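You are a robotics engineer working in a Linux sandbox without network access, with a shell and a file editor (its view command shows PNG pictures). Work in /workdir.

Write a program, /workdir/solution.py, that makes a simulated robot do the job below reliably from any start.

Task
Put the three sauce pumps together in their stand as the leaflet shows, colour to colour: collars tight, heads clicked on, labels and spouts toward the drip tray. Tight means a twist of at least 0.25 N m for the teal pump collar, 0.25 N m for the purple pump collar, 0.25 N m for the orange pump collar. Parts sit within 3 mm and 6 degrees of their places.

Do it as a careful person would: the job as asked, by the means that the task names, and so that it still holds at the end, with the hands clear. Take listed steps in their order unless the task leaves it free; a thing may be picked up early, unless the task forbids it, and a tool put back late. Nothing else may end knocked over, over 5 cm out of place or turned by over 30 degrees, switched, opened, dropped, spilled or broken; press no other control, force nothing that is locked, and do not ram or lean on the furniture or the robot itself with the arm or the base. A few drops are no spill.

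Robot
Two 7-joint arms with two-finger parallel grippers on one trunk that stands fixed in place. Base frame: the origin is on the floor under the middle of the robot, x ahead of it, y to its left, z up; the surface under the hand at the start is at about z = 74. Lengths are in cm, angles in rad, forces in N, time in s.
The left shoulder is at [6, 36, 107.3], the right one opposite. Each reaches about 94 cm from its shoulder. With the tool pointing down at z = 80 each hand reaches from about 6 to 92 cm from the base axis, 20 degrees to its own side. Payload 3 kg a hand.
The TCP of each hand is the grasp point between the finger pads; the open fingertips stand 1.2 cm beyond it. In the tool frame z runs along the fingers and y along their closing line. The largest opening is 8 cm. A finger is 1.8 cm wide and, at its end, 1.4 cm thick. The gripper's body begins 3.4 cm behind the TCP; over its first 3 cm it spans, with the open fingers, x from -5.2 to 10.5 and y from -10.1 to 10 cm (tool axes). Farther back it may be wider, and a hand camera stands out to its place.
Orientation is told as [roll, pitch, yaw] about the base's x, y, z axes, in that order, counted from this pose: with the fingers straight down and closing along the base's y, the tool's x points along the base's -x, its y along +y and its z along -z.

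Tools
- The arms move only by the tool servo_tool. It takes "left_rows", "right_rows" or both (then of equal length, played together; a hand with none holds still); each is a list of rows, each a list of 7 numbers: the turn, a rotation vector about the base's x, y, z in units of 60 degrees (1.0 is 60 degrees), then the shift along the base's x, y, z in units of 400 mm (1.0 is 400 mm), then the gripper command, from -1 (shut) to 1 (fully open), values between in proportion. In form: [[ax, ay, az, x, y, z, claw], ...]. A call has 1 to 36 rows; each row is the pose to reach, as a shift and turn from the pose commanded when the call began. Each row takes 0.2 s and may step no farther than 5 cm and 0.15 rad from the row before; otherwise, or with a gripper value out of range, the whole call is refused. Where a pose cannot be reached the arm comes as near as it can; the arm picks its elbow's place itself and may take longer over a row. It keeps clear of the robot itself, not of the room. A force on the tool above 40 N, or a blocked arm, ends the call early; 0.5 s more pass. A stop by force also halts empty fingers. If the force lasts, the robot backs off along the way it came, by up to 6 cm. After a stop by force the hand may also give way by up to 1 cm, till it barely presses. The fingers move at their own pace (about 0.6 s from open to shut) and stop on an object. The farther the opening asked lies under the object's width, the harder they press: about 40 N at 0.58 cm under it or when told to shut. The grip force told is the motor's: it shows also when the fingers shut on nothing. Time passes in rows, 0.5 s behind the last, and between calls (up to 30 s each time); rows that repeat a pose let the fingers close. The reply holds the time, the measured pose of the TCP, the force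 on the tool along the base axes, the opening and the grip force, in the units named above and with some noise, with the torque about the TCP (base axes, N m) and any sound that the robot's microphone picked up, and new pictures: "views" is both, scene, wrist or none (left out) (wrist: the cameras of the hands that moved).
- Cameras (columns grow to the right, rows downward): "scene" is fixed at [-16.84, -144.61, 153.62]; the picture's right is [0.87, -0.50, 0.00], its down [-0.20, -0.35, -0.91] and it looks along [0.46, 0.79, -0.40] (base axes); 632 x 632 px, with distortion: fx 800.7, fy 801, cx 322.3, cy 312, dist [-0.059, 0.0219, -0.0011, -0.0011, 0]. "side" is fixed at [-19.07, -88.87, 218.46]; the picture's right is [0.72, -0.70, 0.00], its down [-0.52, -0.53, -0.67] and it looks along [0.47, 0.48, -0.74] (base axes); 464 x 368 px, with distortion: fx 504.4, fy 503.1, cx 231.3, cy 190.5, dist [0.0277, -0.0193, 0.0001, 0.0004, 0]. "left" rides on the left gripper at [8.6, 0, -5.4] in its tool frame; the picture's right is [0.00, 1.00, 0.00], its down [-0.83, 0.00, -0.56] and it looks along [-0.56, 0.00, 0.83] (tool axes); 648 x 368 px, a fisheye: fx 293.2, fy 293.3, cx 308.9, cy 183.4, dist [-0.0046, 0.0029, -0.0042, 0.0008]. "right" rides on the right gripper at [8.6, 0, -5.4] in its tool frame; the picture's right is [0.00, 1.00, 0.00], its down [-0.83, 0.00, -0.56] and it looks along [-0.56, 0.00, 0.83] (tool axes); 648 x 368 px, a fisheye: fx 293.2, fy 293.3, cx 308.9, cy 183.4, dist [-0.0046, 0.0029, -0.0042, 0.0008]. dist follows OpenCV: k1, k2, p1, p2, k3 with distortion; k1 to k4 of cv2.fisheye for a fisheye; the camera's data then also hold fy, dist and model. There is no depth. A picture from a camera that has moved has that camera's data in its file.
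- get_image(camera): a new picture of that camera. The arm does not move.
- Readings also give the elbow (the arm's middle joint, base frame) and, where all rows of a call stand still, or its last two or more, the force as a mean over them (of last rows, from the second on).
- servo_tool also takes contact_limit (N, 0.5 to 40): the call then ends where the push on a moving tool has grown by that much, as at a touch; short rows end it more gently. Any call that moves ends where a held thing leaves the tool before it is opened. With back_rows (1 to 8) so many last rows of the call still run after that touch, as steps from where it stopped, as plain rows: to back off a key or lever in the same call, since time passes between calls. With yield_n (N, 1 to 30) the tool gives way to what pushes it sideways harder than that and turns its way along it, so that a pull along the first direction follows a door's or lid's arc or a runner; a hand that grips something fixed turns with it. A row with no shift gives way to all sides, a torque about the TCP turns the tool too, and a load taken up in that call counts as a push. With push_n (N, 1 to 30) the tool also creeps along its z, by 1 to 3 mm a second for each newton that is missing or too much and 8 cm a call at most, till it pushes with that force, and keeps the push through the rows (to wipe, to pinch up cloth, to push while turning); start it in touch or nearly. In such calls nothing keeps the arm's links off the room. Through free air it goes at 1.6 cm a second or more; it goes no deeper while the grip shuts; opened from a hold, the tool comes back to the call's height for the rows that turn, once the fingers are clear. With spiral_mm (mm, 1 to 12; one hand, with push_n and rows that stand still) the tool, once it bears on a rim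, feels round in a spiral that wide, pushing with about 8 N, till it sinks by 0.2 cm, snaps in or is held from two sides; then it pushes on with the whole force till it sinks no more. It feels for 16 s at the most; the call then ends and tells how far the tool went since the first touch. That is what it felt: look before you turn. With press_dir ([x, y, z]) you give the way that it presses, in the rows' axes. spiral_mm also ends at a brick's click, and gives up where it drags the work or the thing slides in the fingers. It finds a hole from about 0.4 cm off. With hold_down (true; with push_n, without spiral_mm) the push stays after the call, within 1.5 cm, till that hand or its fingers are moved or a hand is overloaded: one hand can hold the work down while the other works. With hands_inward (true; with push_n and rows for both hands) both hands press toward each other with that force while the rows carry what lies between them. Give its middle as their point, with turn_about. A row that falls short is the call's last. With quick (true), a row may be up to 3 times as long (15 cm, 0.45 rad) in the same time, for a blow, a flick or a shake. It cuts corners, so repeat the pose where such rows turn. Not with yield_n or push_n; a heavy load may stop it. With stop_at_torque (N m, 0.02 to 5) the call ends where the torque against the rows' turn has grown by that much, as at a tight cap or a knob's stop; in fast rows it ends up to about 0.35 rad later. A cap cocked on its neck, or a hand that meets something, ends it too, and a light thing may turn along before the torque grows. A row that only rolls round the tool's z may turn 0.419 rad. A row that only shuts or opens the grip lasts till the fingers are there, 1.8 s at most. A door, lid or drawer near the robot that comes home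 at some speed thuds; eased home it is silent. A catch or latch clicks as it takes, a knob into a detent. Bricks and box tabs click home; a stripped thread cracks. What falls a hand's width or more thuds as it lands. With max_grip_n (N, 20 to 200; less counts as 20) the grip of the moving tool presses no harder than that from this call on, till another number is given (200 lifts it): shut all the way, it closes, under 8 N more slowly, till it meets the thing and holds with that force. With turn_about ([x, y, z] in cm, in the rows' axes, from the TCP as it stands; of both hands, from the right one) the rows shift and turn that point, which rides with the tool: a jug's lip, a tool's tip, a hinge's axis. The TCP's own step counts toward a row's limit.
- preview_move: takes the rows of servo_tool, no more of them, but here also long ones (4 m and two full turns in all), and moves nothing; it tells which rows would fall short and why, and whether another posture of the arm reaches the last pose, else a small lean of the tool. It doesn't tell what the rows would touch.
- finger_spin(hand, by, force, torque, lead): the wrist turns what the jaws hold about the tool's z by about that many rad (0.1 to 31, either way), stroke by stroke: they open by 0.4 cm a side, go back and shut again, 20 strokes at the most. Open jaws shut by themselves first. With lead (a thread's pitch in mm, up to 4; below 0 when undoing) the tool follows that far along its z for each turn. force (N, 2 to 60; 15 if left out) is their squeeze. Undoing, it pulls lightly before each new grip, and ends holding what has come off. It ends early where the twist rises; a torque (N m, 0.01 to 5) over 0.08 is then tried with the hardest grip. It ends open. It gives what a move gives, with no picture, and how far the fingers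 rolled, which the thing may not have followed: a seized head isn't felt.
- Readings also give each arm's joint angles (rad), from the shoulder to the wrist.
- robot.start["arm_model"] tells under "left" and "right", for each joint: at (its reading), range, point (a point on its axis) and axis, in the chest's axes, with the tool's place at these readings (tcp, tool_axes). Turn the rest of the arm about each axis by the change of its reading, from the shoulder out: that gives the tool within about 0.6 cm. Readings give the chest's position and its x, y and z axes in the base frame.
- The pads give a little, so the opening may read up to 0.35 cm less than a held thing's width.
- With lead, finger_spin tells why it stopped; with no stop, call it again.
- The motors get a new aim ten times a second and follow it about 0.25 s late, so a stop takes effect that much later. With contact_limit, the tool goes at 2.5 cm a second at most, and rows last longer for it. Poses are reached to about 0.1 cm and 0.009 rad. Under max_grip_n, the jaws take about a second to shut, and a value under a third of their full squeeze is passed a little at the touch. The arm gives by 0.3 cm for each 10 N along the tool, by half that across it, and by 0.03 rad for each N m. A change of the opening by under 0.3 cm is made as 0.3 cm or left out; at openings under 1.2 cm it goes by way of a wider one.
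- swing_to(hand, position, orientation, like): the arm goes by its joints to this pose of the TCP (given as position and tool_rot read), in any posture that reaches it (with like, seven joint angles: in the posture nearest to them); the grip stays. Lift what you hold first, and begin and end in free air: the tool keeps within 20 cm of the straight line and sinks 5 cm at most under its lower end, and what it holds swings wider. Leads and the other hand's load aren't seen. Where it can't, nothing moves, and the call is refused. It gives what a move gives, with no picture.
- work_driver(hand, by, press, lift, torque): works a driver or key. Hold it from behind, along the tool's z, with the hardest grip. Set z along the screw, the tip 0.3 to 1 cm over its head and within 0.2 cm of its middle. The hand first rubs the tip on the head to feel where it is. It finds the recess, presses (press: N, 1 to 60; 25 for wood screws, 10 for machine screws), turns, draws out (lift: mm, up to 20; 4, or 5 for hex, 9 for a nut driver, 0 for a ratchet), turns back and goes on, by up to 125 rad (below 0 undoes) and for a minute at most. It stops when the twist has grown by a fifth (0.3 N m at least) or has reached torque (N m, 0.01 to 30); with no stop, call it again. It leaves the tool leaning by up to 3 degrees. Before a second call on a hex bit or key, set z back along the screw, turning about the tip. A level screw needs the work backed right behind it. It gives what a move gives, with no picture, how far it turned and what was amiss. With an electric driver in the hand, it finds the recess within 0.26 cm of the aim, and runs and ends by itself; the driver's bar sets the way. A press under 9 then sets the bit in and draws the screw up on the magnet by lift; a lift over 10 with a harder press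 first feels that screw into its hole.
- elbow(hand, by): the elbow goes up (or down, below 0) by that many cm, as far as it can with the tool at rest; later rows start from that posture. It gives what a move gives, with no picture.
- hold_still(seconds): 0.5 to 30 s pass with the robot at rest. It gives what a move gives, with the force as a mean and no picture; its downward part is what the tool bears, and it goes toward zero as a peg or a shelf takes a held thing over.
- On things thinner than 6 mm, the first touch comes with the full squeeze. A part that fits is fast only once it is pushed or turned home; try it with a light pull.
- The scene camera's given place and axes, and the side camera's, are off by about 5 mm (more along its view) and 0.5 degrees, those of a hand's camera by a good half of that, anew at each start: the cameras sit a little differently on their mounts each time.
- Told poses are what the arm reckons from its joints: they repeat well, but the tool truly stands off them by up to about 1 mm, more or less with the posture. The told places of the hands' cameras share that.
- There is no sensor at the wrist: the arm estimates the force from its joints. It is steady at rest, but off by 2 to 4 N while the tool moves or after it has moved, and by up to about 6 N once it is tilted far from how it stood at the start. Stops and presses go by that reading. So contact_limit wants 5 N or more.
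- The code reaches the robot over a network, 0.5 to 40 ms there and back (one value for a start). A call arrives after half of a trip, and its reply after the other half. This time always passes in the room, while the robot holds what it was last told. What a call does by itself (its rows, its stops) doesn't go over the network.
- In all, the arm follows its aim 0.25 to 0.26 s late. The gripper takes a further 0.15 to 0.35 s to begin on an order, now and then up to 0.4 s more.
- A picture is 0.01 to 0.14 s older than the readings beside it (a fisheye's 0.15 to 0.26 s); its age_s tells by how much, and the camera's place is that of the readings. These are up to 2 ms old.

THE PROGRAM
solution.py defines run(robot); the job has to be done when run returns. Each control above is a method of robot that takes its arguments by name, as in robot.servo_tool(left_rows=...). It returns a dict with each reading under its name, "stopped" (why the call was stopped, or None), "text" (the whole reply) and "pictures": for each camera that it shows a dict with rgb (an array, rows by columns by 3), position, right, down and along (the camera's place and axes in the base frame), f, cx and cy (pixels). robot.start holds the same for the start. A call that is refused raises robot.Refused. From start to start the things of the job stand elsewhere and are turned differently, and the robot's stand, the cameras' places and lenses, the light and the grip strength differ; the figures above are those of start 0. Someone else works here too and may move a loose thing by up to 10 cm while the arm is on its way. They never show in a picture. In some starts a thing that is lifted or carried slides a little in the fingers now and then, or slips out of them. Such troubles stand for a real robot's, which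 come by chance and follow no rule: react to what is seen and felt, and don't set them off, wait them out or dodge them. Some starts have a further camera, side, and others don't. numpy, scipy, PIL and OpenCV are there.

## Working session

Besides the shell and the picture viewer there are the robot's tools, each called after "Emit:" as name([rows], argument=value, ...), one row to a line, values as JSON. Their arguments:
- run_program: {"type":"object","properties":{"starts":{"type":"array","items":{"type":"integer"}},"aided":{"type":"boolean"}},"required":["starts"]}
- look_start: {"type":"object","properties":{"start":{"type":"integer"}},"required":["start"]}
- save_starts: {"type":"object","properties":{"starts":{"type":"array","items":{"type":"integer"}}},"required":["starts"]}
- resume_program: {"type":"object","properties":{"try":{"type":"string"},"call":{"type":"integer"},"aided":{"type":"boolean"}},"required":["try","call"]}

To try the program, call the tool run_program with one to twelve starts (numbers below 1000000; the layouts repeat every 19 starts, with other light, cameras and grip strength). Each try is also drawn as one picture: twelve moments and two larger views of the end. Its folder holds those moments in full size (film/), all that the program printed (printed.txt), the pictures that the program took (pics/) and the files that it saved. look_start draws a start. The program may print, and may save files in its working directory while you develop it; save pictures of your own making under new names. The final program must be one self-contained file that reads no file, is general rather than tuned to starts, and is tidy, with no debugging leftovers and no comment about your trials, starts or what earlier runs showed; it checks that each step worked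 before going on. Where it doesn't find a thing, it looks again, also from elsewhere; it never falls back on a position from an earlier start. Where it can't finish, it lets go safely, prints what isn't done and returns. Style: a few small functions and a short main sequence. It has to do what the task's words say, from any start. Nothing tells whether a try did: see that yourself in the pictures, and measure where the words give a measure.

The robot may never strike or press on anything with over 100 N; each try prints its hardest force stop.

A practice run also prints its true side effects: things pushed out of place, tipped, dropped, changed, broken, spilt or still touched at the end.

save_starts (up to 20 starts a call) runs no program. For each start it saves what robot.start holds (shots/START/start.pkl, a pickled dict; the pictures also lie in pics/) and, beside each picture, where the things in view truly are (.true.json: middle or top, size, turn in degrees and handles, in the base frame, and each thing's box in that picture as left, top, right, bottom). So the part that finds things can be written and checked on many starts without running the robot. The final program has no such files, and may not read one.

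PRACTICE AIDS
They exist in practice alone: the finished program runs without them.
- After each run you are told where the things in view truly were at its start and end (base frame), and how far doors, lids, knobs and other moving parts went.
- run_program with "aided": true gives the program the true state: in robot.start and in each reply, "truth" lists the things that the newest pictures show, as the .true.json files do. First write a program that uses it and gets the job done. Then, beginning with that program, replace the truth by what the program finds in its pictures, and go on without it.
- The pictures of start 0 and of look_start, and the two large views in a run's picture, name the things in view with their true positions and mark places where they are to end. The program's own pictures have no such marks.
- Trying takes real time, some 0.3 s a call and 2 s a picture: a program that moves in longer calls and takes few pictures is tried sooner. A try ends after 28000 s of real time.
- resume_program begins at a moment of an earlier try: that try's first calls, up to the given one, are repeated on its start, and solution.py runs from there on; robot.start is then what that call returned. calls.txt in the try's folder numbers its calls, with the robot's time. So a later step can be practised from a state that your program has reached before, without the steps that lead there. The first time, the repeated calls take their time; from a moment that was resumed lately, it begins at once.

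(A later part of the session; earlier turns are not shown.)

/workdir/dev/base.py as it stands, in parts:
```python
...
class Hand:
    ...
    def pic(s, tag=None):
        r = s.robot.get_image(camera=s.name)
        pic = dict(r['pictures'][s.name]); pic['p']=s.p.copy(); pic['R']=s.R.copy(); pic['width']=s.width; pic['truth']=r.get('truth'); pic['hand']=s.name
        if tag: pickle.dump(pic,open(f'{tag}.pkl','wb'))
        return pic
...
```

View /workdir/tmp/a.png

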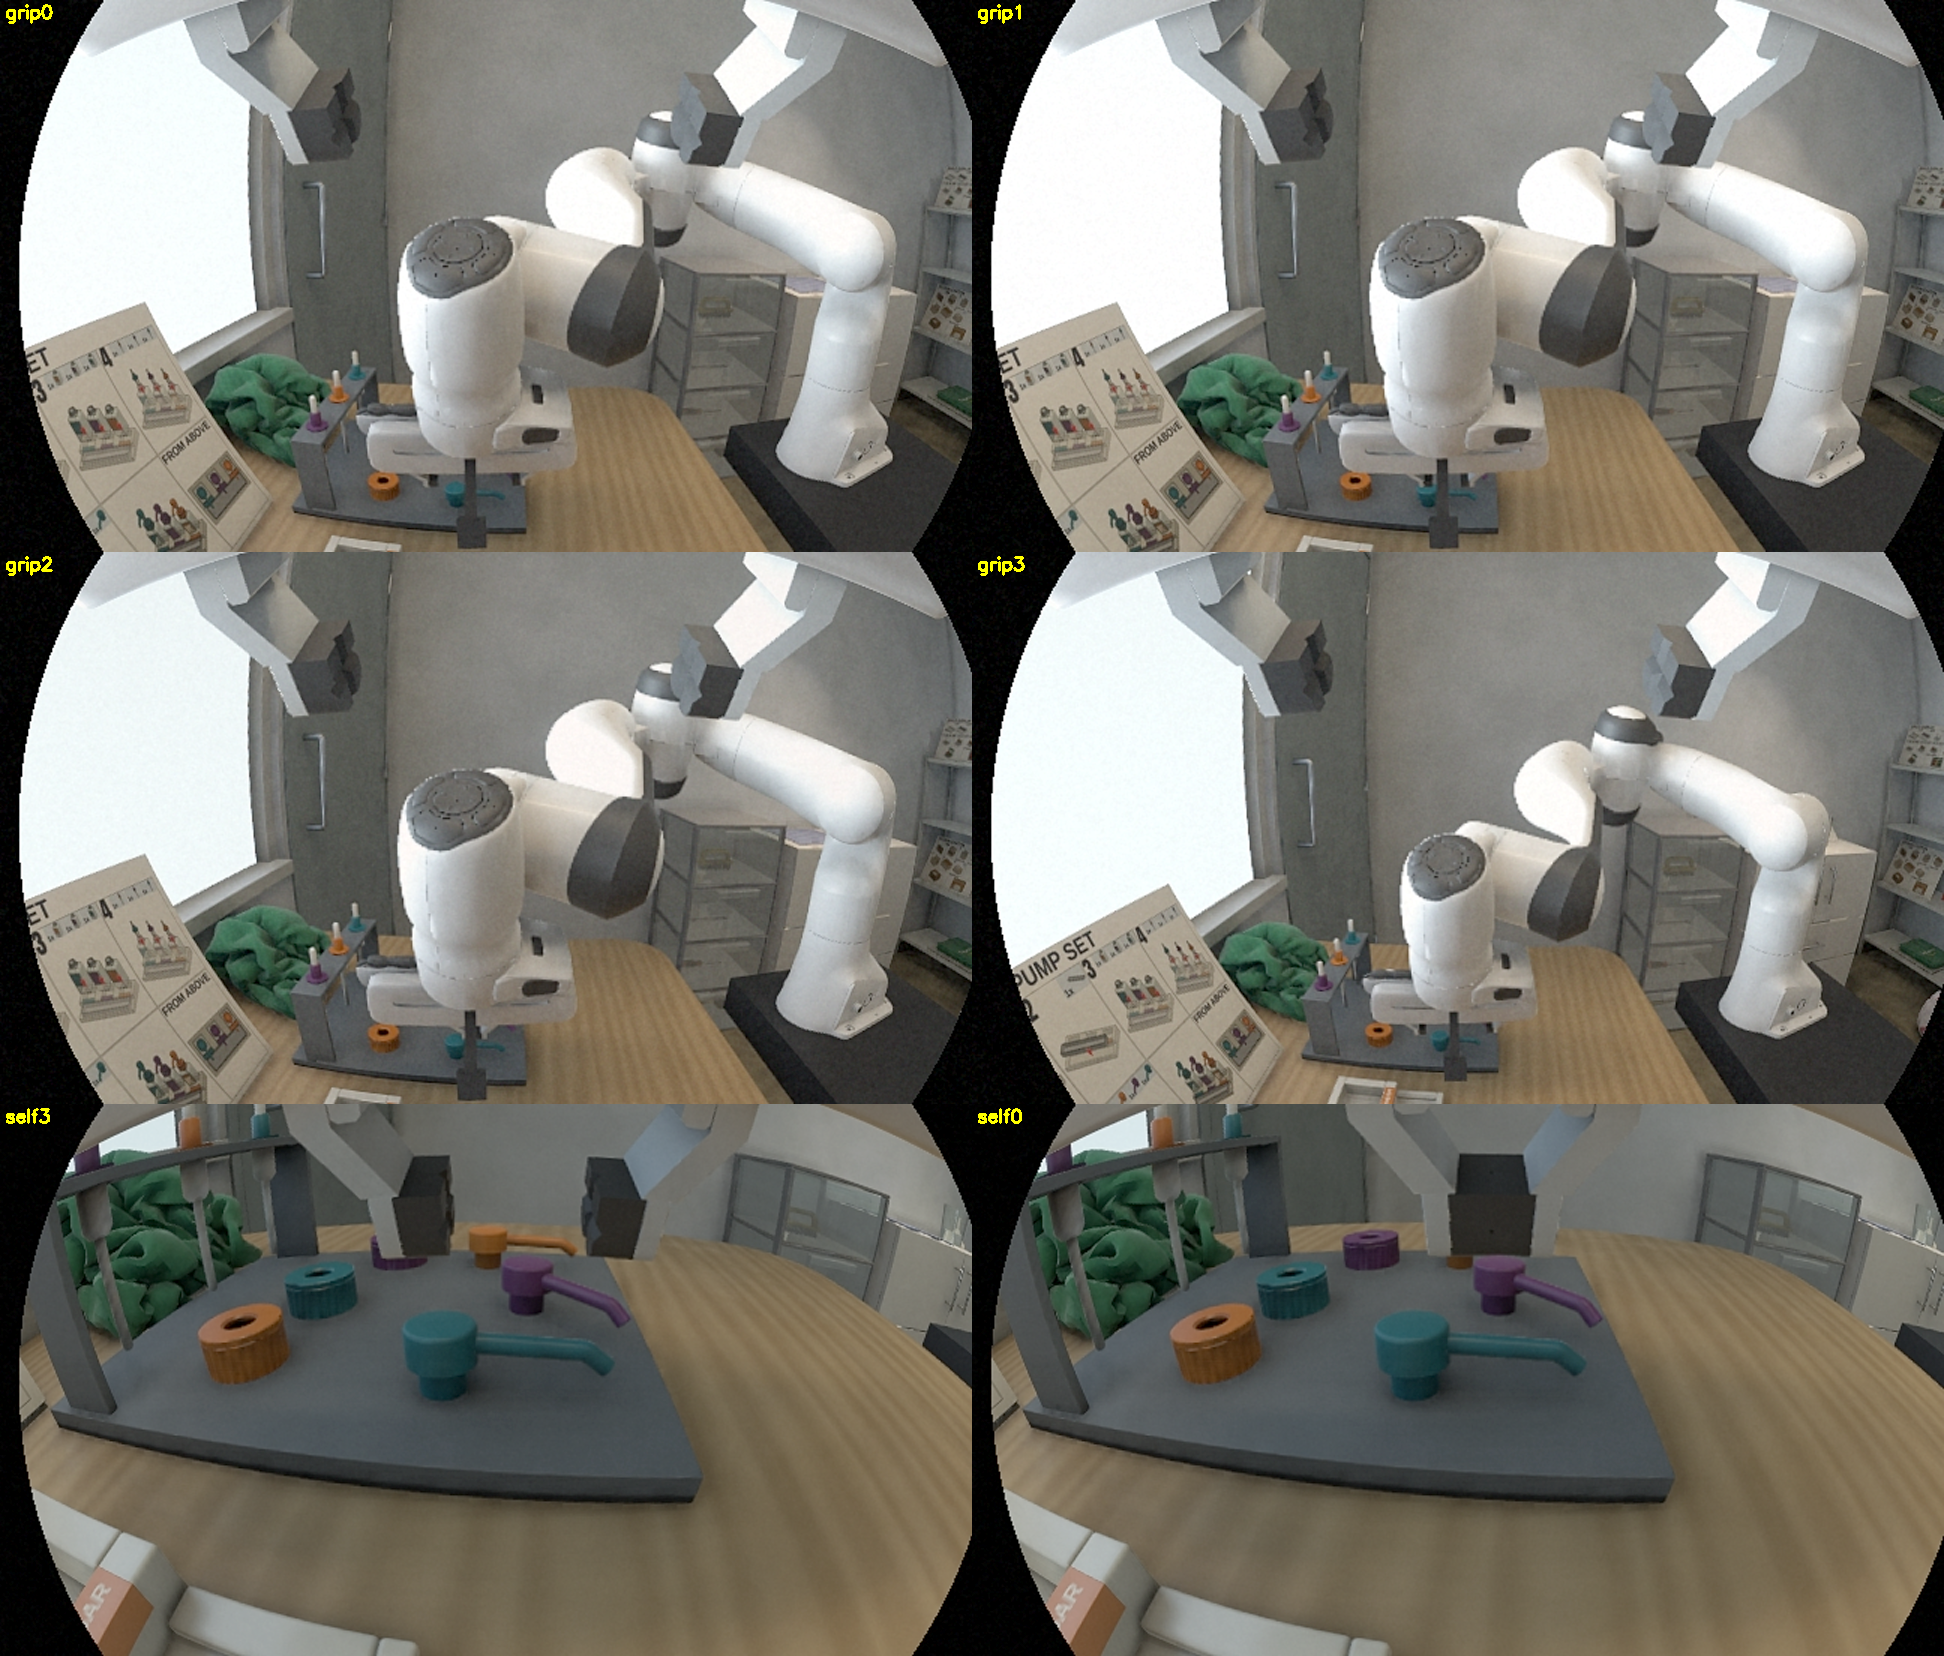

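View /workdir/tmp/b.png

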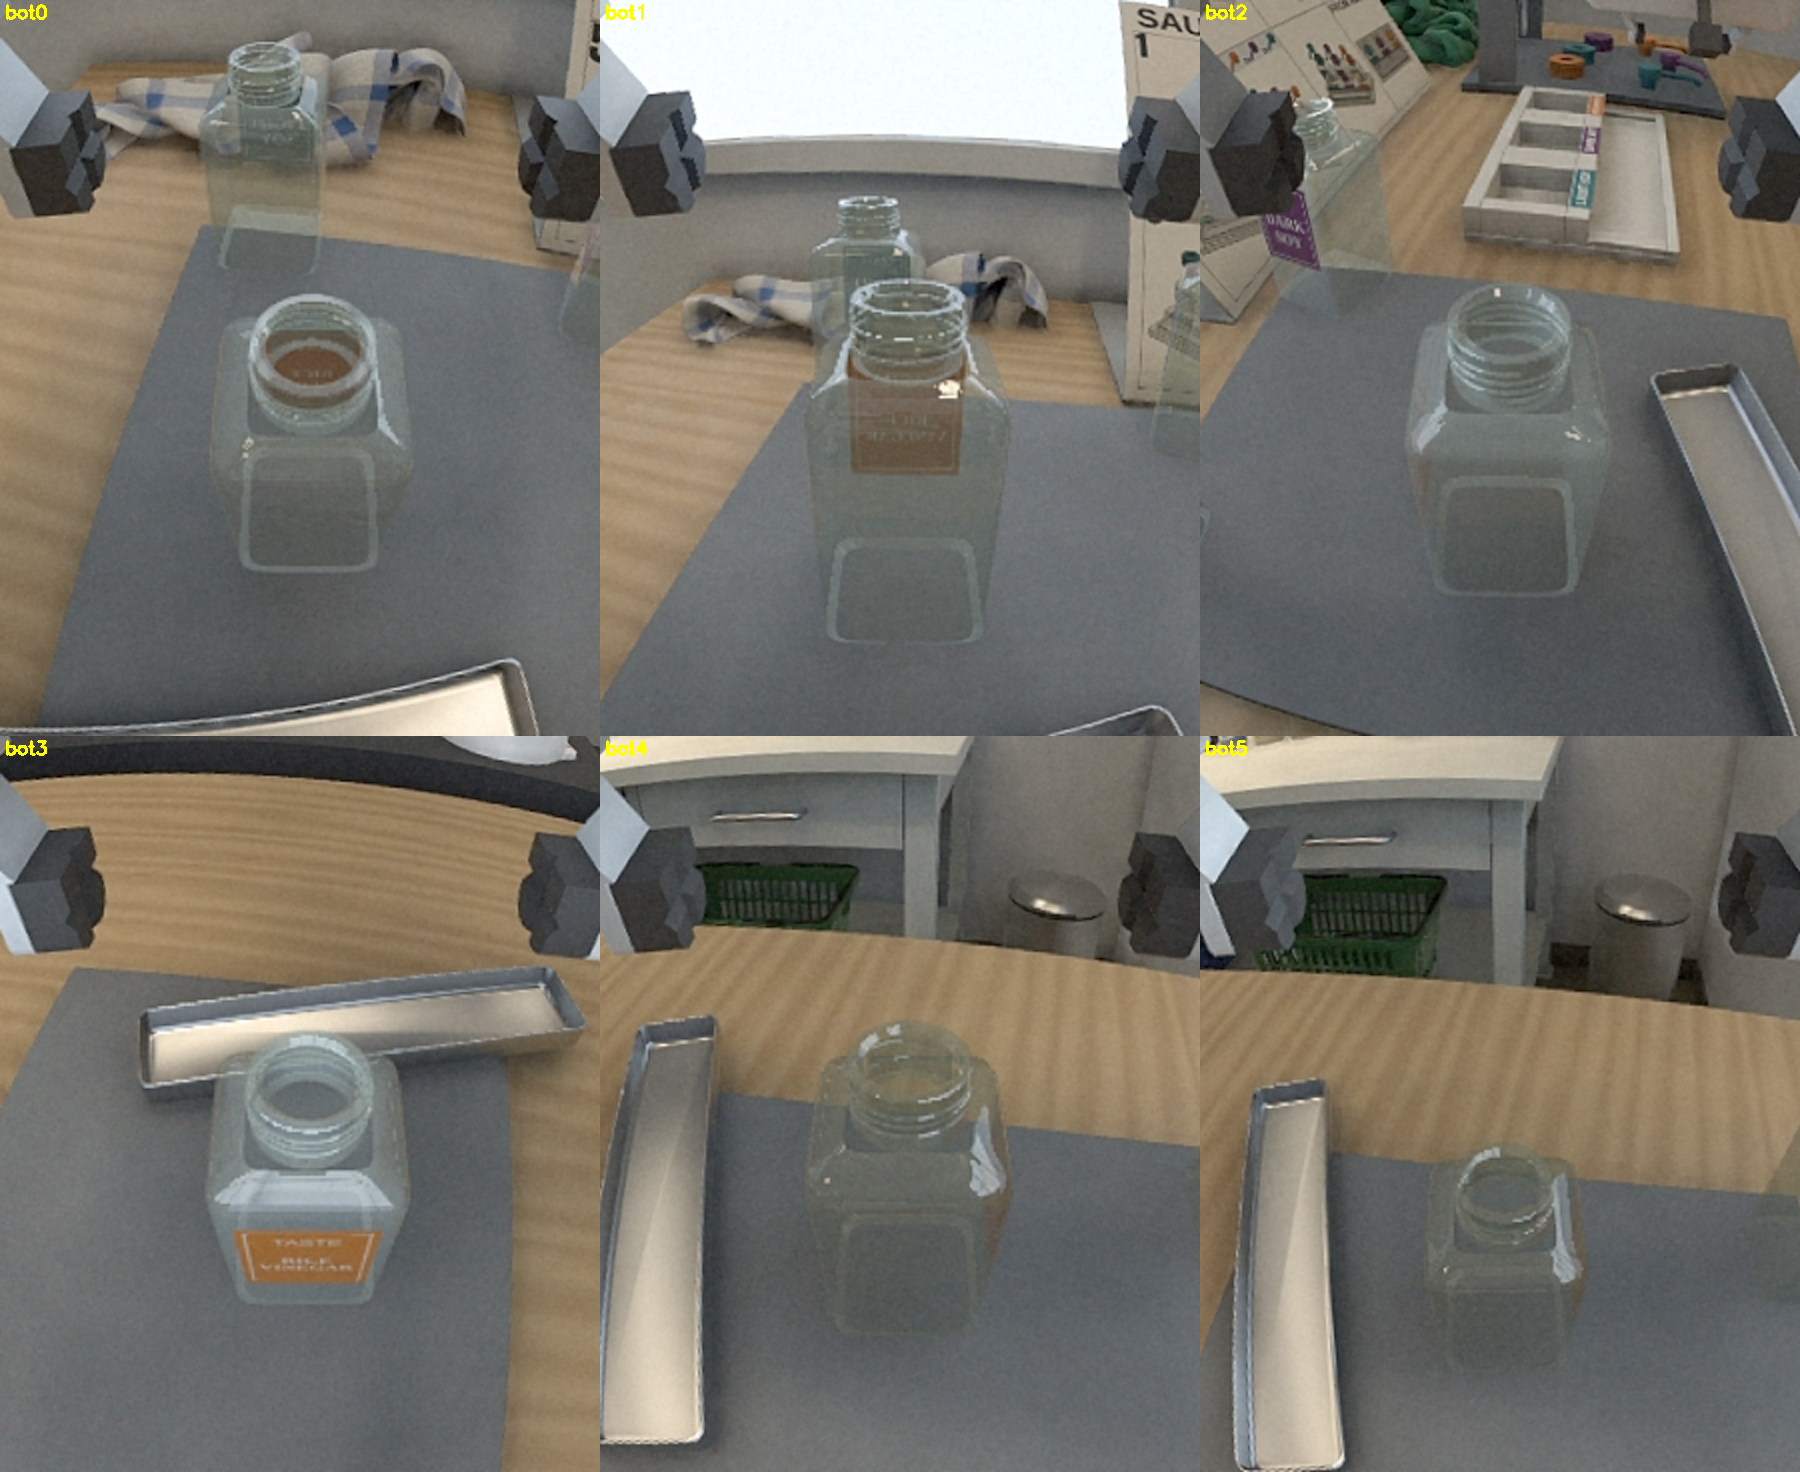

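View /workdir/tmp/c.png

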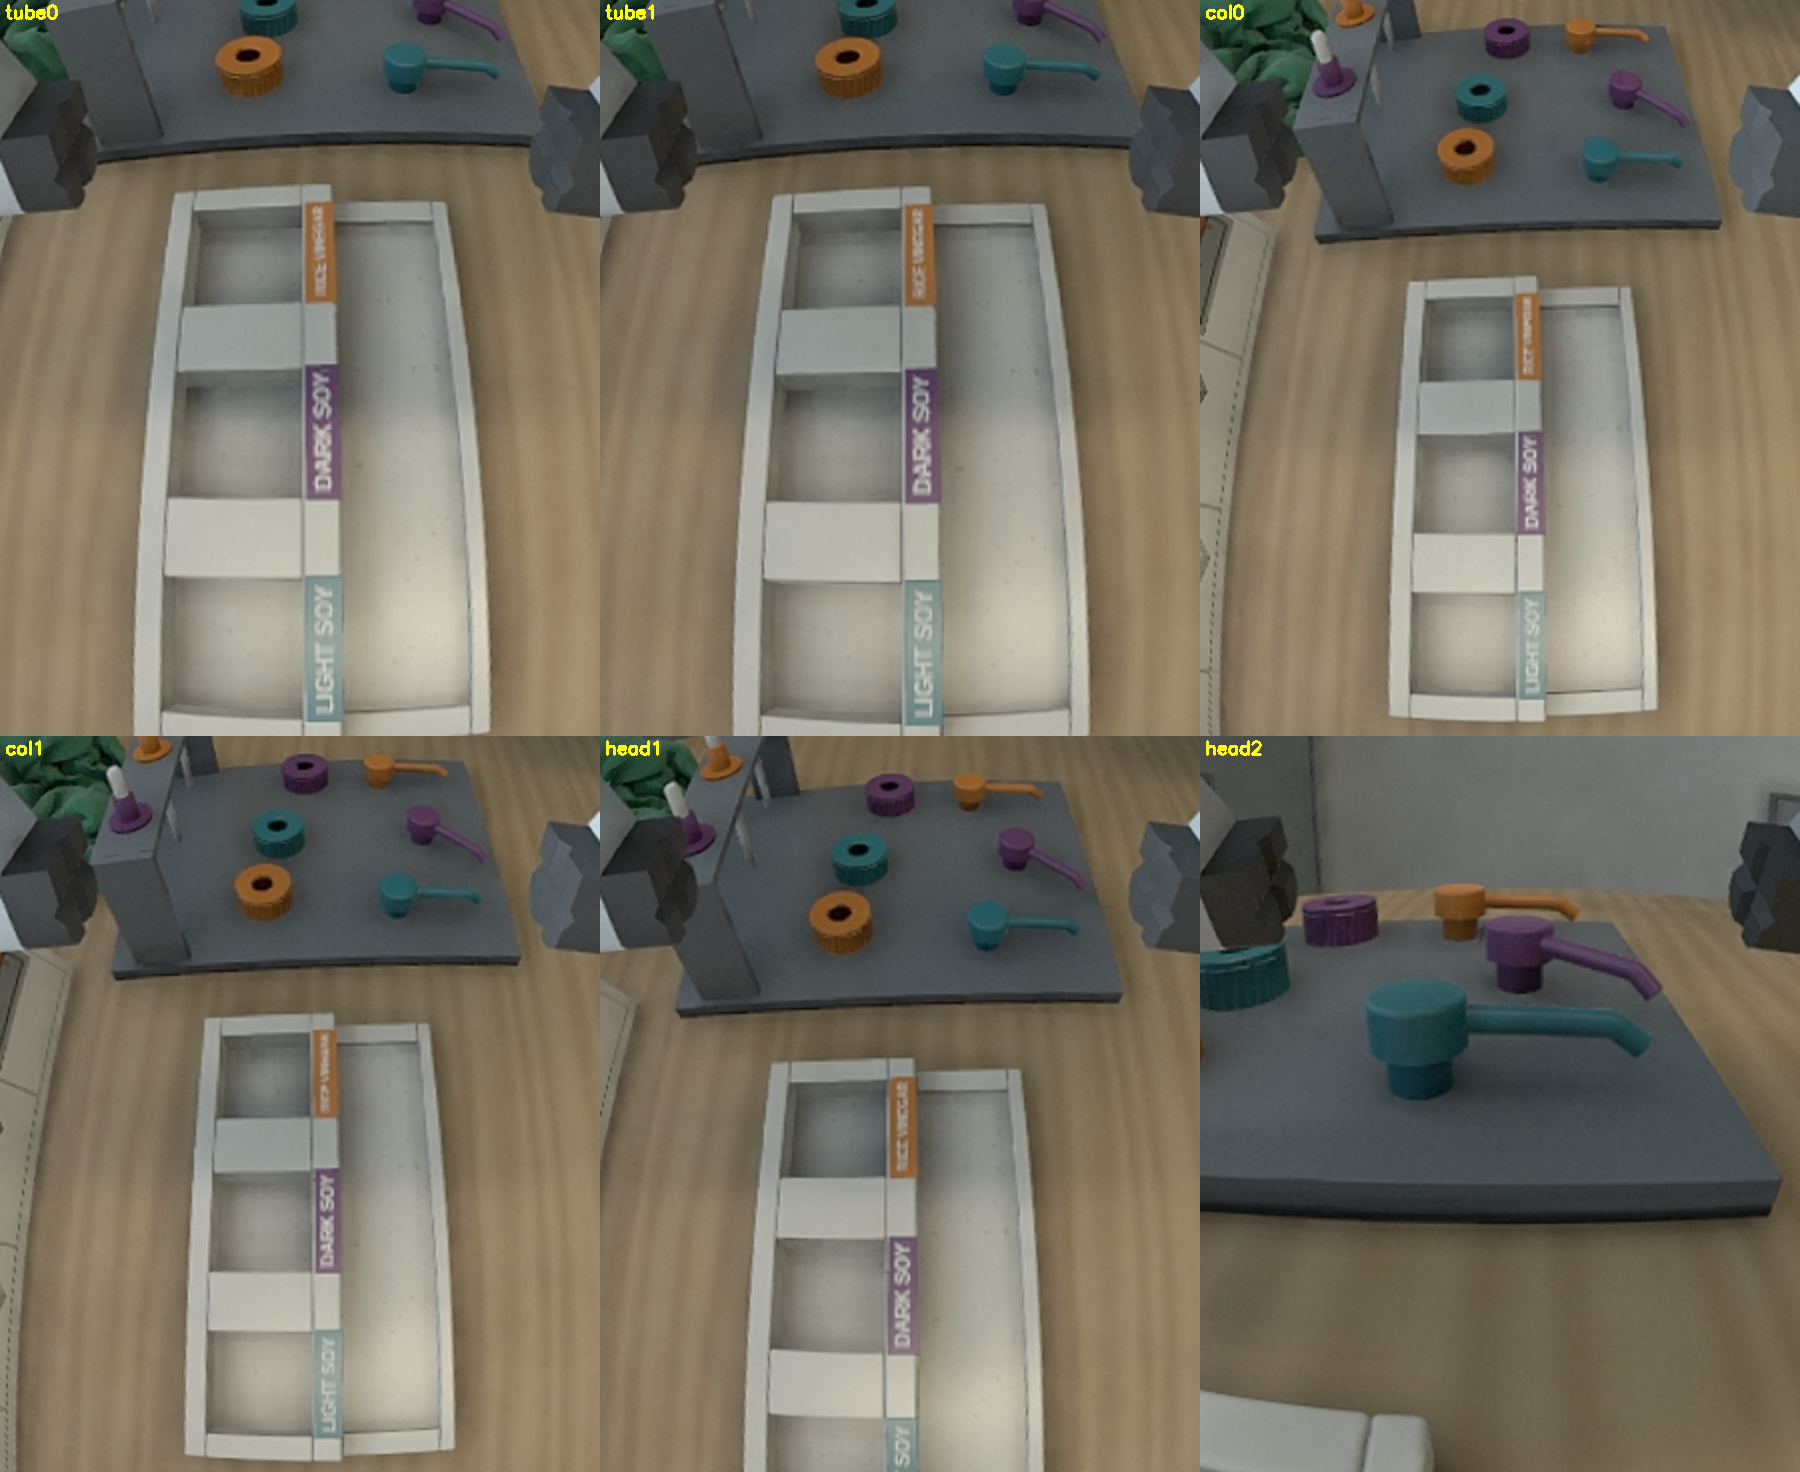

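```bash
cd /workdir; cat > dev/geo.py <<'EOF'
import numpy as np, cv2, pickle, glob
from scipy.spatial.transform import Rotation as Rot
from scipy.optimize import least_squares
def rot(v): return Rot.from_rotvec(v).as_matrix()
class Cam:
    def __init__(s,pic,mount=np.zeros(6)):
        s.pic=pic; s.rgb=pic['rgb']
        A=np.array([pic['right'],pic['down'],pic['along']]).T
        u,_,vt=np.linalg.svd(A); s.A0=u@vt; s.c0=np.array(pic['position'])
        s.f=np.array([pic['f'],pic['fy']]); s.pp=np.array([pic['cx'],pic['cy']]); s.k=np.array(pic['dist'])
        s.set(mount)
    def set(s,m):
        s.c=s.c0+s.A0@m[:3]; s.A=s.A0@rot(m[3:]); return s
    def proj(s,P):
        q=(np.asarray(P,float)-s.c)@s.A
        r=np.hypot(q[...,0],q[...,1])+1e-12; t=np.arctan2(r,q[...,2]); t2=t*t
        td=t*(1+t2*(s.k[0]+t2*(s.k[1]+t2*(s.k[2]+t2*s.k[3]))))
        return q[...,:2]*(td/r)[...,None]*s.f+s.pp
    def local(s,uv):
        x=(np.asarray(uv,float)-s.pp)/s.f; td=np.linalg.norm(x,axis=-1)+1e-12; t=td.copy()
        for _ in range(5):
            t2=t*t; t=td/(1+t2*(s.k[0]+t2*(s.k[1]+t2*(s.k[2]+t2*s.k[3]))))
        return np.concatenate([x*(np.sin(t)/td)[...,None],np.cos(t)[...,None]],-1)
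    def ray(s,uv): return s.local(uv)@s.A.T
    def onz(s,uv,z):
        d=s.ray(uv); return s.c+d*((z-s.c[2])/d[...,2])[...,None]
    def ortho(s,o,ex,ey,nx,ny,res):
        a,b=np.meshgrid((np.arange(nx)-nx/2)*res,(np.arange(ny)-ny/2)*res)
        uv=s.proj(np.array(o)+a[...,None]*np.array(ex)+b[...,None]*np.array(ey)).astype(np.float32)
        return cv2.remap(s.rgb,uv[...,0],uv[...,1],cv2.INTER_CUBIC)
def load(f,m=np.zeros(6)): return Cam(pickle.load(open(f,'rb')),m)
EOF
cat > dev/ba.py <<'EOF'
from geo import *
import sys
d='/workdir/runs/005_start0/'
sift=cv2.SIFT_create(contrastThreshold=0.015, enable_precise_upscale=True)
for side,names in (('R',[d+f'sR{i}.pkl' for i in range(7)]+[d+'col0.pkl',d+'head1.pkl']+glob.glob('/workdir/runs/004_start0/leaf*.pkl')+glob.glob('/workdir/runs/004_start0/stand*.pkl')),('L',[d+f'sL{i}.pkl' for i in range(7)]+[d+f'bot{i}.pkl' for i in range(4)]+[d+f'tray{i}.pkl' for i in range(4)])):
    cams=[load(n) for n in names]
    for c,n in zip(cams,names): print(n[-10:],c.c.round(1),Rot.from_matrix(c.pic['R']@np.diag([-1,1,-1])).as_euler('xyz',degrees=True).round(0))
    F=[sift.detectAndCompute(cv2.cvtColor(c.rgb,cv2.COLOR_RGB2GRAY),None) for c in cams]
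    M=[]
    for i in range(len(cams)):
        for j in range(i):
            if np.linalg.norm(cams[i].c-cams[j].c)<3: continue
            m=cv2.BFMatcher().knnMatch(F[i][1],F[j][1],k=2)
            m=[a for a,b in m if a.distance<0.75*b.distance]
            if not m: continue
            a=np.array([F[i][0][x.queryIdx].pt for x in m]); b=np.array([F[j][0][x.trainIdx].pt for x in m])
            ok=np.linalg.norm(a-b,axis=1)>4
            M.append([i,j,cams[i].local(a[ok]),cams[j].local(b[ok])])
    def res(m,each=False):
        for c in cams: c.set(m)
        out=[]
        for i,j,a,b in M:
            a=a@cams[i].A.T;b=b@cams[j].A.T;t=cams[i].c-cams[j].c
            na=np.cross(t,a);nb=np.cross(t,b)
            out.append(293*(na*b).sum(1)/np.sqrt((na**2).sum(1)+(nb**2).sum(1)))
        return out if each else np.concatenate(out)
    for x,r in zip(M,res(np.zeros(6),1)):
        ok=abs(r)<8; x[2]=x[2][ok];x[3]=x[3][ok]
    s=least_squares(res,np.zeros(6),loss='cauchy',f_scale=0.5,x_scale=[1,1,1,.05,.05,.05])
    r=res(s.x); print(side,len(r),np.median(abs(res(np.zeros(6)))),np.median(abs(r)),s.x[:3].round(3),np.degrees(s.x[3:]).round(3))
    np.save(f'/workdir/tmp/mount{side}.npy',s.x)
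    print([(i,j,len(r),round(float(np.median(r)),2)) for (i,j,_,_),r in zip(M,res(s.x,1)) if len(r)>25])
EOF
cd dev; python3 ba.py
```

```text
t0/sR0.pkl [62.3 -9.  99.5] [-0. 15. -0.]
t0/sR1.pkl [ 59.4 -16.6  97.6] [ 0. -0. 45.]
t0/sR2.pkl [ 67.  -15.7  99. ] [ 0. 10. 90.]
t0/sR3.pkl [ 69.4 -10.4 101.9] [  0.  20. 150.]
t0/sR4.pkl [66.3 -1.6 99.7] [  3.  11. -90.]
t0/sR5.pkl [66.3 -1.8 99.8] [  3.  12. -90.]
t0/sR6.pkl [66.1 -1.7 99.7] [  4.  12. -90.]
0/col0.pkl [ 65.8  -2.1 107.6] [  4.  11. -89.]
/head1.pkl [ 64.7  -4.9 104.5] [  4.   8. -90.]
/leaf6.pkl [ 70.5 -14.   96.9] [  0. -25.  -0.]
/leaf2.pkl [ 74.5 -14.2 106.6] [  0. -35.   0.]
/leaf7.pkl [ 70.6 -22.1  96.9] [  0. -25.   0.]
/leaf1.pkl [ 74.4  -6.  106.6] [ -0. -35.   0.]
/leaf4.pkl [70.6  4.  96.9] [  0. -25.  -0.]
/leaf5.pkl [70.7 -6.2 96.9] [ -0. -25.   0.]
/leaf0.pkl [ 74.5   3.9 106.6] [ -0. -35.  -0.]
/leaf3.pkl [ 74.5 -21.8 106.5] [  0. -35.  -0.]
stand0.pkl [ 60.8  -9.1 100.3] [-0. 20.  0.]
stand1.pkl [55.8 -9.  92.7] [ 0.  0. -0.]
stand2.pkl [ 70.  -23.2  96.6] [ 0. -0. 90.]
R 14844 1.690909284153262 0.4789693741282063 [0.268 0.24  0.729] [-0.036 -0.113 -0.2  ]
[(1, 0, 91, -0.11), (2, 0, 75, -0.0), (2, 1, 84, -0.51), (3, 0, 61, -0.31), (3, 1, 54, -0.58), (3, 2, 47, -0.0), (4, 0, 95, -0.06), (4, 1, 96, -0.06), (4, 2, 149, 0.05), (4, 3, 54, -0.05), (5, 0, 101, 0.0), (5, 1, 90, -0.04), (5, 2, 137, -0.02), (5, 3, 42, -0.31), (6, 0, 103, -0.13), (6, 1, 106, -0.19), (6, 2, 149, -0.07), (6, 3, 50, -0.28), (7, 0, 75, -0.04), (7, 1, 77, -0.3), (7, 2, 131, 0.02), (7, 3, 74, 0.04), (7, 4, 185, -0.06), (7, 5, 172, -0.26), (7, 6, 197, -0.23), (8, 0, 71, -0.04), (8, 1, 88, -0.24), (8, 2, 94, -0.08), (8, 3, 28, -0.29), (8, 4, 162, 0.2), (8, 5, 166, 0.08), (8, 6, 169, 0.04), (8, 7, 223, -0.09), (9, 0, 55, -0.68),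 (9, 1, 92, -0.96), (9, 2, 117, -0.44), (9, 4, 128, -0.26), (9, 5, 133, -0.3), (9, 6, 137, -0.39), (9, 7, 174, 0.13), (9, 8, 151, -0.13), (10, 7, 87, 0.89), (10, 8, 47, 0.88), (10, 9, 157, 2.78), (11, 0, 40, 0.3), (11, 1, 79, 0.02), (11, 2, 100, 0.22), (11, 4, 93, 0.14), (11, 5, 97, 0.12), (11, 6, 99, -0.03), (11, 7, 119, -0.11), (11, 8, 133, -0.17), (11, 9, 393, 0.32), (11, 10, 138, 1.07), (12, 7, 81, -0.21), (12, 8, 42, -0.81), (12, 9, 115, -0.67), (12, 10, 324, -1.17), (12, 11, 92, -1.44), (13, 0, 52, -0.35), (13, 1, 68, -0.54), (13, 2, 109, -0.16), (13, 4, 121, -0.23), (13, 5, 103, -0.25), (13, 6, 113, -0.11), (13, 7, 109, 0.37), (13, 8, 86, 0.24), (13, 9, 143, -0.42), (13, 10, 67, 1.21), (13, 11, 99, 0.18), (13, 12, 113, 0.97), (14, 0, 59, 0.82), (14, 1, 104, 0.42), (14, 2, 139, 0.37), (14, 3, 29, -0.61), (14, 4, 157, 0.34), (14, 5, 154, 0.25), (14, 6, 161, 0.26), (14, 7, 178, -0.84), (14, 8, 138, -0.24), (14, 9, 370, -0.14), (14, 10, 161, 0.75), (14, 11, 197, 0.23), (14, 12, 177, -1.77), (14, 13, 298, -0.11), (15, 7, 46, -0.38), (15, 9, 60, -0.21), (15, 10, 212, -0.39), (15, 11, 41, -0.22), (15, 12, 341, 0.87), (15, 13, 168, 0.61), (15, 14, 107, -1.27), (16, 7, 58, 0.1), (16, 8, 61, -0.22), (16, 9, 147, 0.82), (16, 10, 346, 0.17), (16, 11, 146, -0.29), (16, 12, 205, -0.91), (16, 13, 42, 0.36), (16, 14, 88, -0.44), (16, 15, 113, -0.01), (17, 1, 54, -0.17), (17, 2, 40, -0.23), (17, 3, 52, -0.35), (17, 4, 42, -0.01), (17, 5, 41, -0.03), (17, 6, 42, -0.13), (17, 7, 34, 0.09), (17, 8, 47, -0.09), (18, 0, 87, 0.3), (18, 1, 79, 0.55), (18, 2, 50, 0.21), (18, 3, 27, 0.15), (18, 4, 58, 0.21), (18, 5, 49, 0.43), (18, 6, 61, 0.31), (18, 7, 32, 0.16), (18, 8, 35, 0.27), (18, 9, 30, -0.5), (18, 11, 33, 0.68), (18, 14, 37, 1.06), (18, 17, 62, 0.39), (19, 0, 55, 0.87), (19, 1, 58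, 0.42), (19, 2, 158, 0.97), (19, 3, 31, 0.46), (19, 4, 66, 0.96), (19, 5, 91, 1.0), (19, 6, 75, 0.88), (19, 7, 63, 0.85), (19, 8, 79, 0.72), (19, 9, 123, 1.25), (19, 13, 46, 0.98), (19, 14, 74, 1.4), (19, 18, 35, 0.73)]
t0/sL0.pkl [ 61.4  -7.1 100. ] [ 0. 14.  0.]
t0/sL1.pkl [59.6 -3.8 98.7] [ -1.   6. -26.]
t0/sL2.pkl [59.6 -3.8 98.7] [ -1.   6. -26.]
t0/sL3.pkl [59.6 -3.8 98.7] [ -1.   6. -26.]
t0/sL4.pkl [ 61.  -12.3  99. ] [-1. 10. 32.]
t0/sL5.pkl [ 61.  -12.3  99. ] [-1. 10. 33.]
t0/sL6.pkl [ 54.7 -10.6  96.4] [-2. -4. 14.]
0/bot0.pkl [59.1 22.7 96.8] [ 0.  0. 10.]
0/bot1.pkl [52.9 21.5 90.8] [ -0. -30.  10.]
0/bot2.pkl [65.3 34.8 95.2] [  0. -10. -80.]
0/bot3.pkl [75.5 25.4 96.9] [  -0.    0. -170.]
/tray0.pkl [ 69.   13.7 100.1] [ 1. -9. 98.]
/tray1.pkl [ 69.   13.7 100.1] [ 1. -9. 98.]
/tray2.pkl [ 69.   13.7 100.1] [ 1. -9. 98.]
/tray3.pkl [57.8 16.5 94. ] [  0.   0. 100.]
L 2555 1.1896327057671754 0.2979281175948291 [0.167 0.116 0.177] [-0.11   0.327 -0.56 ]
[(1, 0, 103, -0.06), (2, 0, 107, -0.15), (3, 0, 115, -0.1), (4, 0, 136, -0.07), (4, 1, 105, -0.04), (4, 2, 114, -0.02), (4, 3, 118, 0.03), (5, 0, 132, 0.05), (5, 1, 121, 0.03), (5, 2, 115, 0.02), (5, 3, 132, 0.11), (6, 0, 81, -0.1), (6, 1, 98, -0.1), (6, 2, 94, -0.03), (6, 3, 109, -0.02), (6, 4, 101, 0.0), (6, 5, 117, -0.12), (8, 7, 101, -0.02)]
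```

```bash
cd /workdir/dev; sed -i "s#+\[d+'col0.pkl',d+'head1.pkl'\]+glob.glob('/workdir/runs/004_start0/leaf\*.pkl')+glob.glob('/workdir/runs/004_start0/stand\*.pkl')#+[d+n+'.pkl' for n in 'col0 head1 head2 tube0'.split()]#; s/^    for c,n in zip(cams,names): print.*//; s/^    print(\[(i,j.*//" ba.py; python3 ba.py
cat > m1.py <<'EOF'
from geo import *
m=np.load('../tmp/mountR.npy')
ims=[]
for n in ['sR0','sR3','sR4']:
    c=load(f'../runs/005_start0/{n}.pkl',m)
    im=c.ortho([67,-9,77],[0,-1,0],[-1,0,0],1400,800,0.02)[...,::-1].copy()
    im=(255*(im/255.)**0.8).astype(np.uint8)
    for k in range(-13,14):
        cv2.line(im,(700+50*k,0),(700+50*k,15),(0,0,255),1); cv2.putText(im,str(k),(690+50*k,30),0,0.45,(0,0,255))
    for k in range(-7,8):
        cv2.line(im,(0,400+50*k),(15,400+50*k),(0,0,255),1); cv2.putText(im,str(-k),(18,404+50*k),0,0.45,(0,0,255))
    ims.append(im)
cv2.imwrite('../tmp/a.png',np.vstack(ims[:2]))
EOF
python3 m1.py
```

```text
R 4284 0.9456738180061804 0.20164179967337886 [0.289 0.228 0.706] [-0.059 -0.151 -0.094]
L 2555 1.1896327057671754 0.2979281175948291 [0.167 0.116 0.177] [-0.11   0.327 -0.56 ]
```

View /workdir/tmp/a.png

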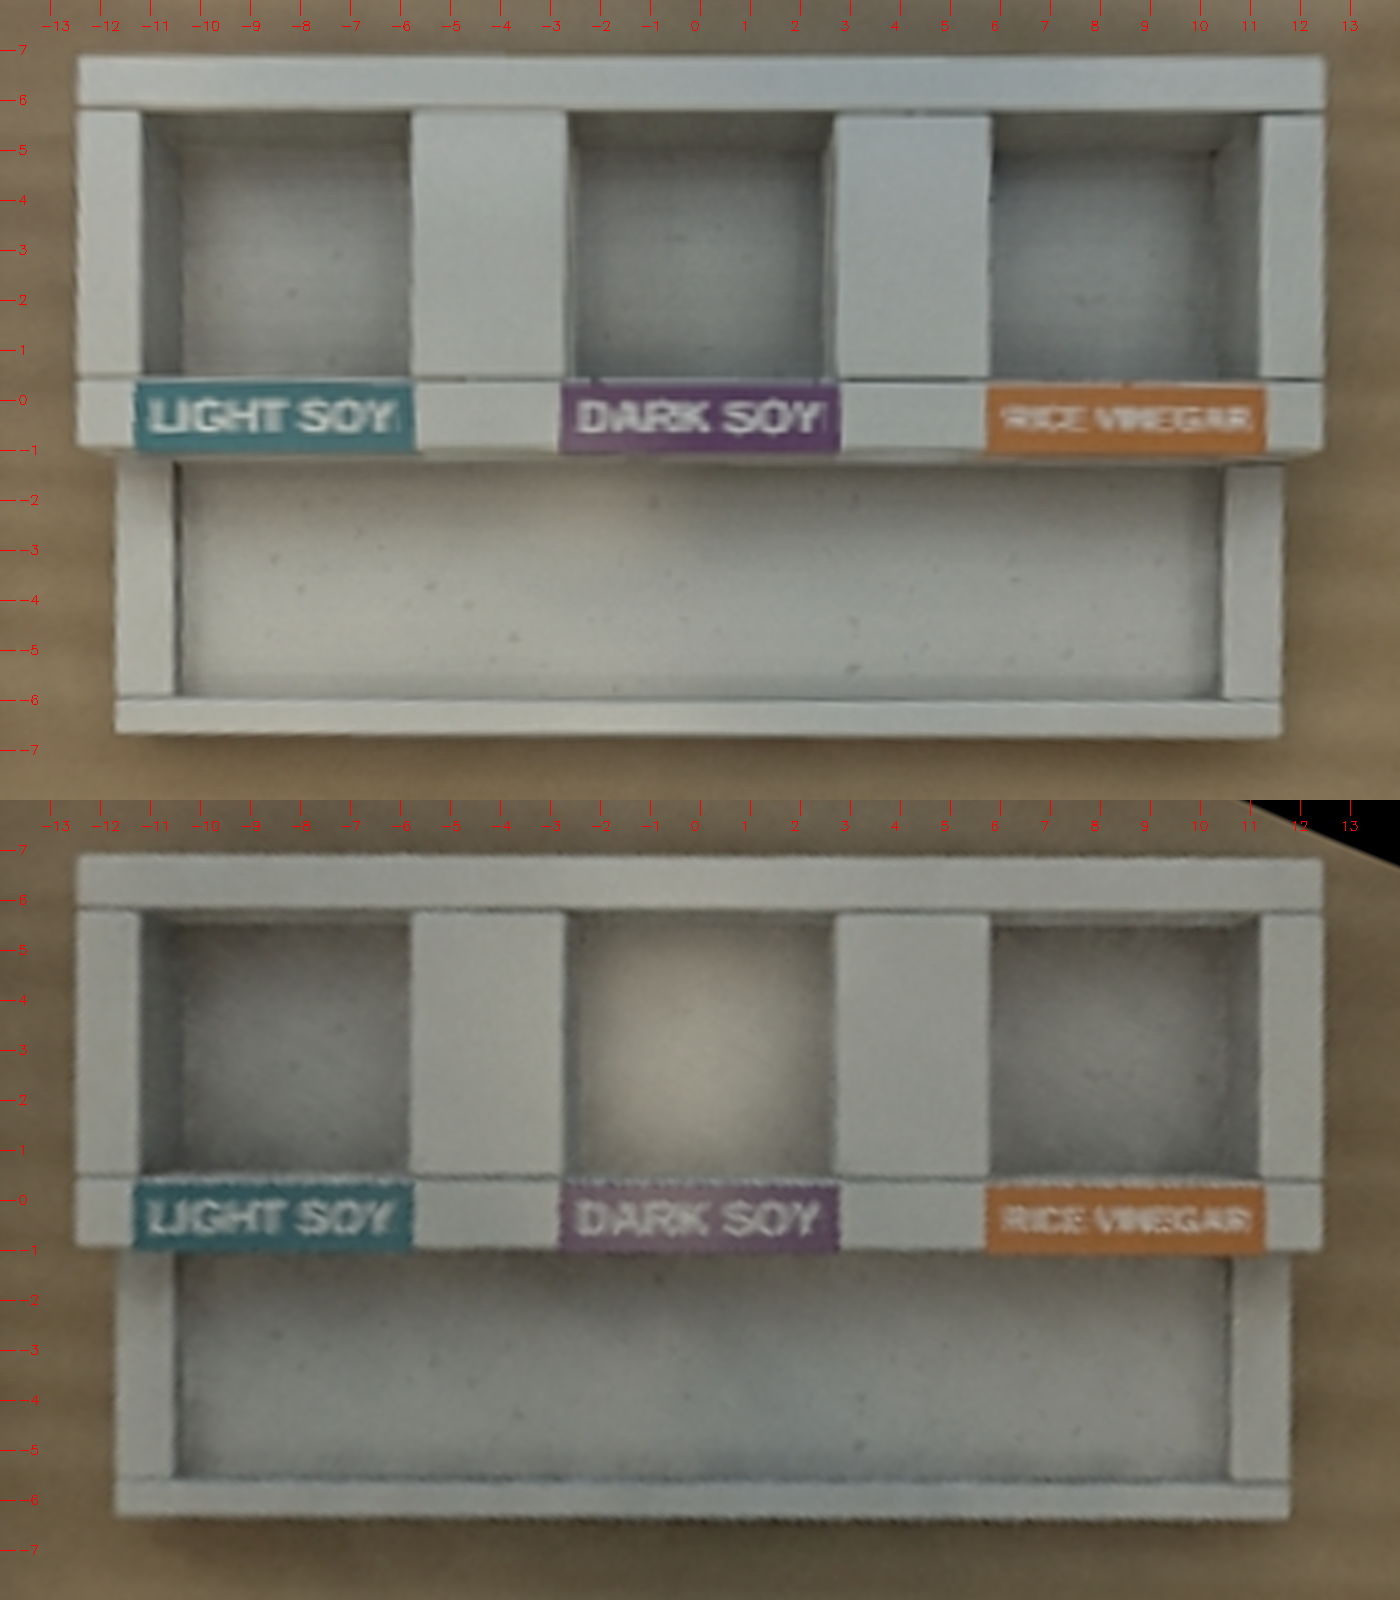

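```bash
cd /workdir; cat > dev/base.py <<'EOF'
import numpy as np, cv2, pickle, time
from scipy.spatial.transform import Rotation as Rot
DOWN = np.diag([-1.0, 1.0, -1.0])
CAM_AT = np.array([8.6, 0, -5.4])
def rot(v): return Rot.from_rotvec(v).as_matrix()
def rotz(a): return rot([0,0,a])
def tool(yaw=0.0, pitch=0.0, roll=0.0):
    """yaw deg about z; pitch>0 points the fingers forward (away from the camera side)"""
    return rot([0,0,np.radians(yaw)]) @ rot([0,-np.radians(pitch),0]) @ rot([np.radians(roll),0,0]) @ DOWN
class Hand:
    def __init__(s, robot, name):
        s.robot, s.name = robot, name
        s.side = 1 if name=='left' else -1
        s.claw = 1.0
        s.take(robot.start)
    def take(s, r):
        s.last = r
        s.p = np.array(r[s.name+'_position'], float)
        s.R = Rot.from_euler('xyz', r[s.name+'_tool_rot']).as_matrix() @ DOWN
        s.width = r[s.name+'_gripper_width']
        s.force = np.array(r[s.name+'_ft_force'])
        s.moment = np.array(r[s.name+'_moment'])
        s.q = np.array(r[s.name+'_joint angles'])
        s.notes=[l for l in r['text'].split('\n') if not l.startswith(('time','left_','right_','chest')) and 'joints allow' not in l]
        if s.notes: print('   NOTE',s.notes)
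        return r
    def show(s,tag=''):
        print(f"{tag} t={s.last['time']} p={s.p} rot={s.last[s.name+'_tool_rot']} F={s.force} M={s.moment} w={s.width} g={s.last[s.name+'_grip_force']} stop={s.last['stopped']}")
    def split(s,p,R):
        z=-R[:,2]; ax=np.cross([0,0,1],z); n=np.linalg.norm(ax)
        swing=ax/max(n,1e-9)*np.arctan2(n,z[2])
        M=rot(-swing)@R@DOWN; yaw=np.arctan2(M[1,0],M[0,0])
        mid=np.arctan2(p[1]-36*s.side,p[0]-6)-s.side*np.pi/4
        return swing,(yaw-mid+np.pi)%(2*np.pi)-np.pi+mid
    def rows(s, p, R, step, turn):
        d = np.asarray(p,float)-s.p
        (s0,y0),(s1,y1)=s.split(s.p,s.R),s.split(p,R)
        n = max(1,int(np.ceil(max(np.linalg.norm(d)/step, (abs(y1-y0)+np.linalg.norm(s1-s0))/turn))))
        out=[]
        for k in range(1,n+1):
            t=k/n; Q=rot(s0+t*(s1-s0))@rotz(y0+t*(y1-y0))@DOWN
            out.append([*(Rot.from_matrix(Q@s.R.T).as_rotvec()/np.radians(60)),*(d*t/40),s.claw])
        return out
    def servo(s,rows,**kw):
        return s.take(s.robot.servo_tool(**{s.name+'_rows':rows}, views='none', **kw))
    def move(s, p=None, R=None, step=4.5, turn=0.14, rest=0, **kw):
        p = s.p if p is None else np.array(p,float); R = s.R if R is None else R
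        for _ in range(4):
            rows = s.rows(p,R,step,turn); rows+=rows[-1:]*rest
            n=len(rows)
            r = s.servo(rows[:36] if n<=36 and abs(np.linalg.norm(rows[-1][:3]))<2.9 else rows[:20],**kw)
            if r['stopped'] or (np.linalg.norm(s.p-p)<1 and np.trace(R.T@s.R)>2.99) or kw: break
        if r['stopped']: s.show('STOP')
        return r
    def grip(s, w, n=1, **kw):
        s.claw = float(np.clip(w/4-1,-1,1))
        return s.servo([[0,0,0,0,0,0,s.claw]]*n, **kw)
    def pic(s, tag=None, cam=None):
        cam=cam or s.name
        r = s.robot.get_image(camera=cam)
        pic = dict(r['pictures'][cam]); pic['p']=s.p.copy(); pic['R']=s.R.copy(); pic['width']=s.width; pic['truth']=r.get('truth'); pic['hand']=s.name
        if tag: pickle.dump(pic,open(f'{tag}.pkl','wb'))
        return pic
    def look(s, target, dist, yaw, pitch, off=0.0, tag=None):
        R = tool(yaw,pitch)
        a=np.radians(34.2+off)
        along = R @ np.array([-np.sin(a),0,np.cos(a)])
        s.move(np.array(target)-along*dist-R@CAM_AT, R, rest=2)
        if tag: return s.pic(tag)
EOF
cat > dev/ex3.py <<'EOF'
def run(robot):
    L,H = Hand(robot,'left'),Hand(robot,'right')
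    L.move([45,45,105])
    H.look([78,-39,85],12,0,40,off=-10,tag='tube0')
    H.look([78,-39,82],14,0,40,off=0,tag='tube1')
    H.move(H.p+[0,0,8])
    H.look([78,-39,86],16,60,0,off=-5,tag='tube2')
    H.look([78,-39,86],16,-50,0,off=-5,tag='tube3')
    H.move([60,-35,100],tool())
    H.look([69.8,-39,76],15,0,-10,off=-10,tag='col0')
    H.look([69.8,-39,76],17,0,25,off=0,tag='col1')
    H.look([59,-31.2,76],14,0,-10,off=-10,tag='head0')
    H.move([45,-50,105],tool())
    for i,(yaw,pitch,d) in enumerate([(0,-15,24),(-90,-10,24),(-170,-20,26),(60,-10,24),(0,15,24)]):
        L.look([67,-9,76],d,yaw,pitch,off=-8,tag=f'sL{i}')
    L.move([55,24,105],tool())
    for i,(yaw,pitch,d) in enumerate([(21,-20,18),(21,15,18),(-69,0,20)]):
        L.look([56.4,25.3,76],d,yaw,pitch,off=-8,tag=f'tray{i}')
    # look at the right gripper with the left camera
    L.move([45,25,110],tool())
    H.move([55,-12,108],tool(90))
    L.look([55,-12,113],30,-90,45,off=-10,tag='grip0'); H.show(); pickle.dump((H.p,H.R),open('grip0p.pkl','wb'))
    H.move([55,-12,108],tool(0),rest=2); L.pic('grip1'); pickle.dump((H.p,H.R),open('grip1p.pkl','wb'))
    H.move([55,-12,108],tool(-90),rest=2); L.pic('grip2'); pickle.dump((H.p,H.R),open('grip2p.pkl','wb'))
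    L.look([55,-12,109],20,-90,55,off=0,tag='grip3')
    H.grip(2);L.pic('grip4')
EOF
cat dev/base.py dev/ex3.py > solution.py
```

```text
(no output)
```

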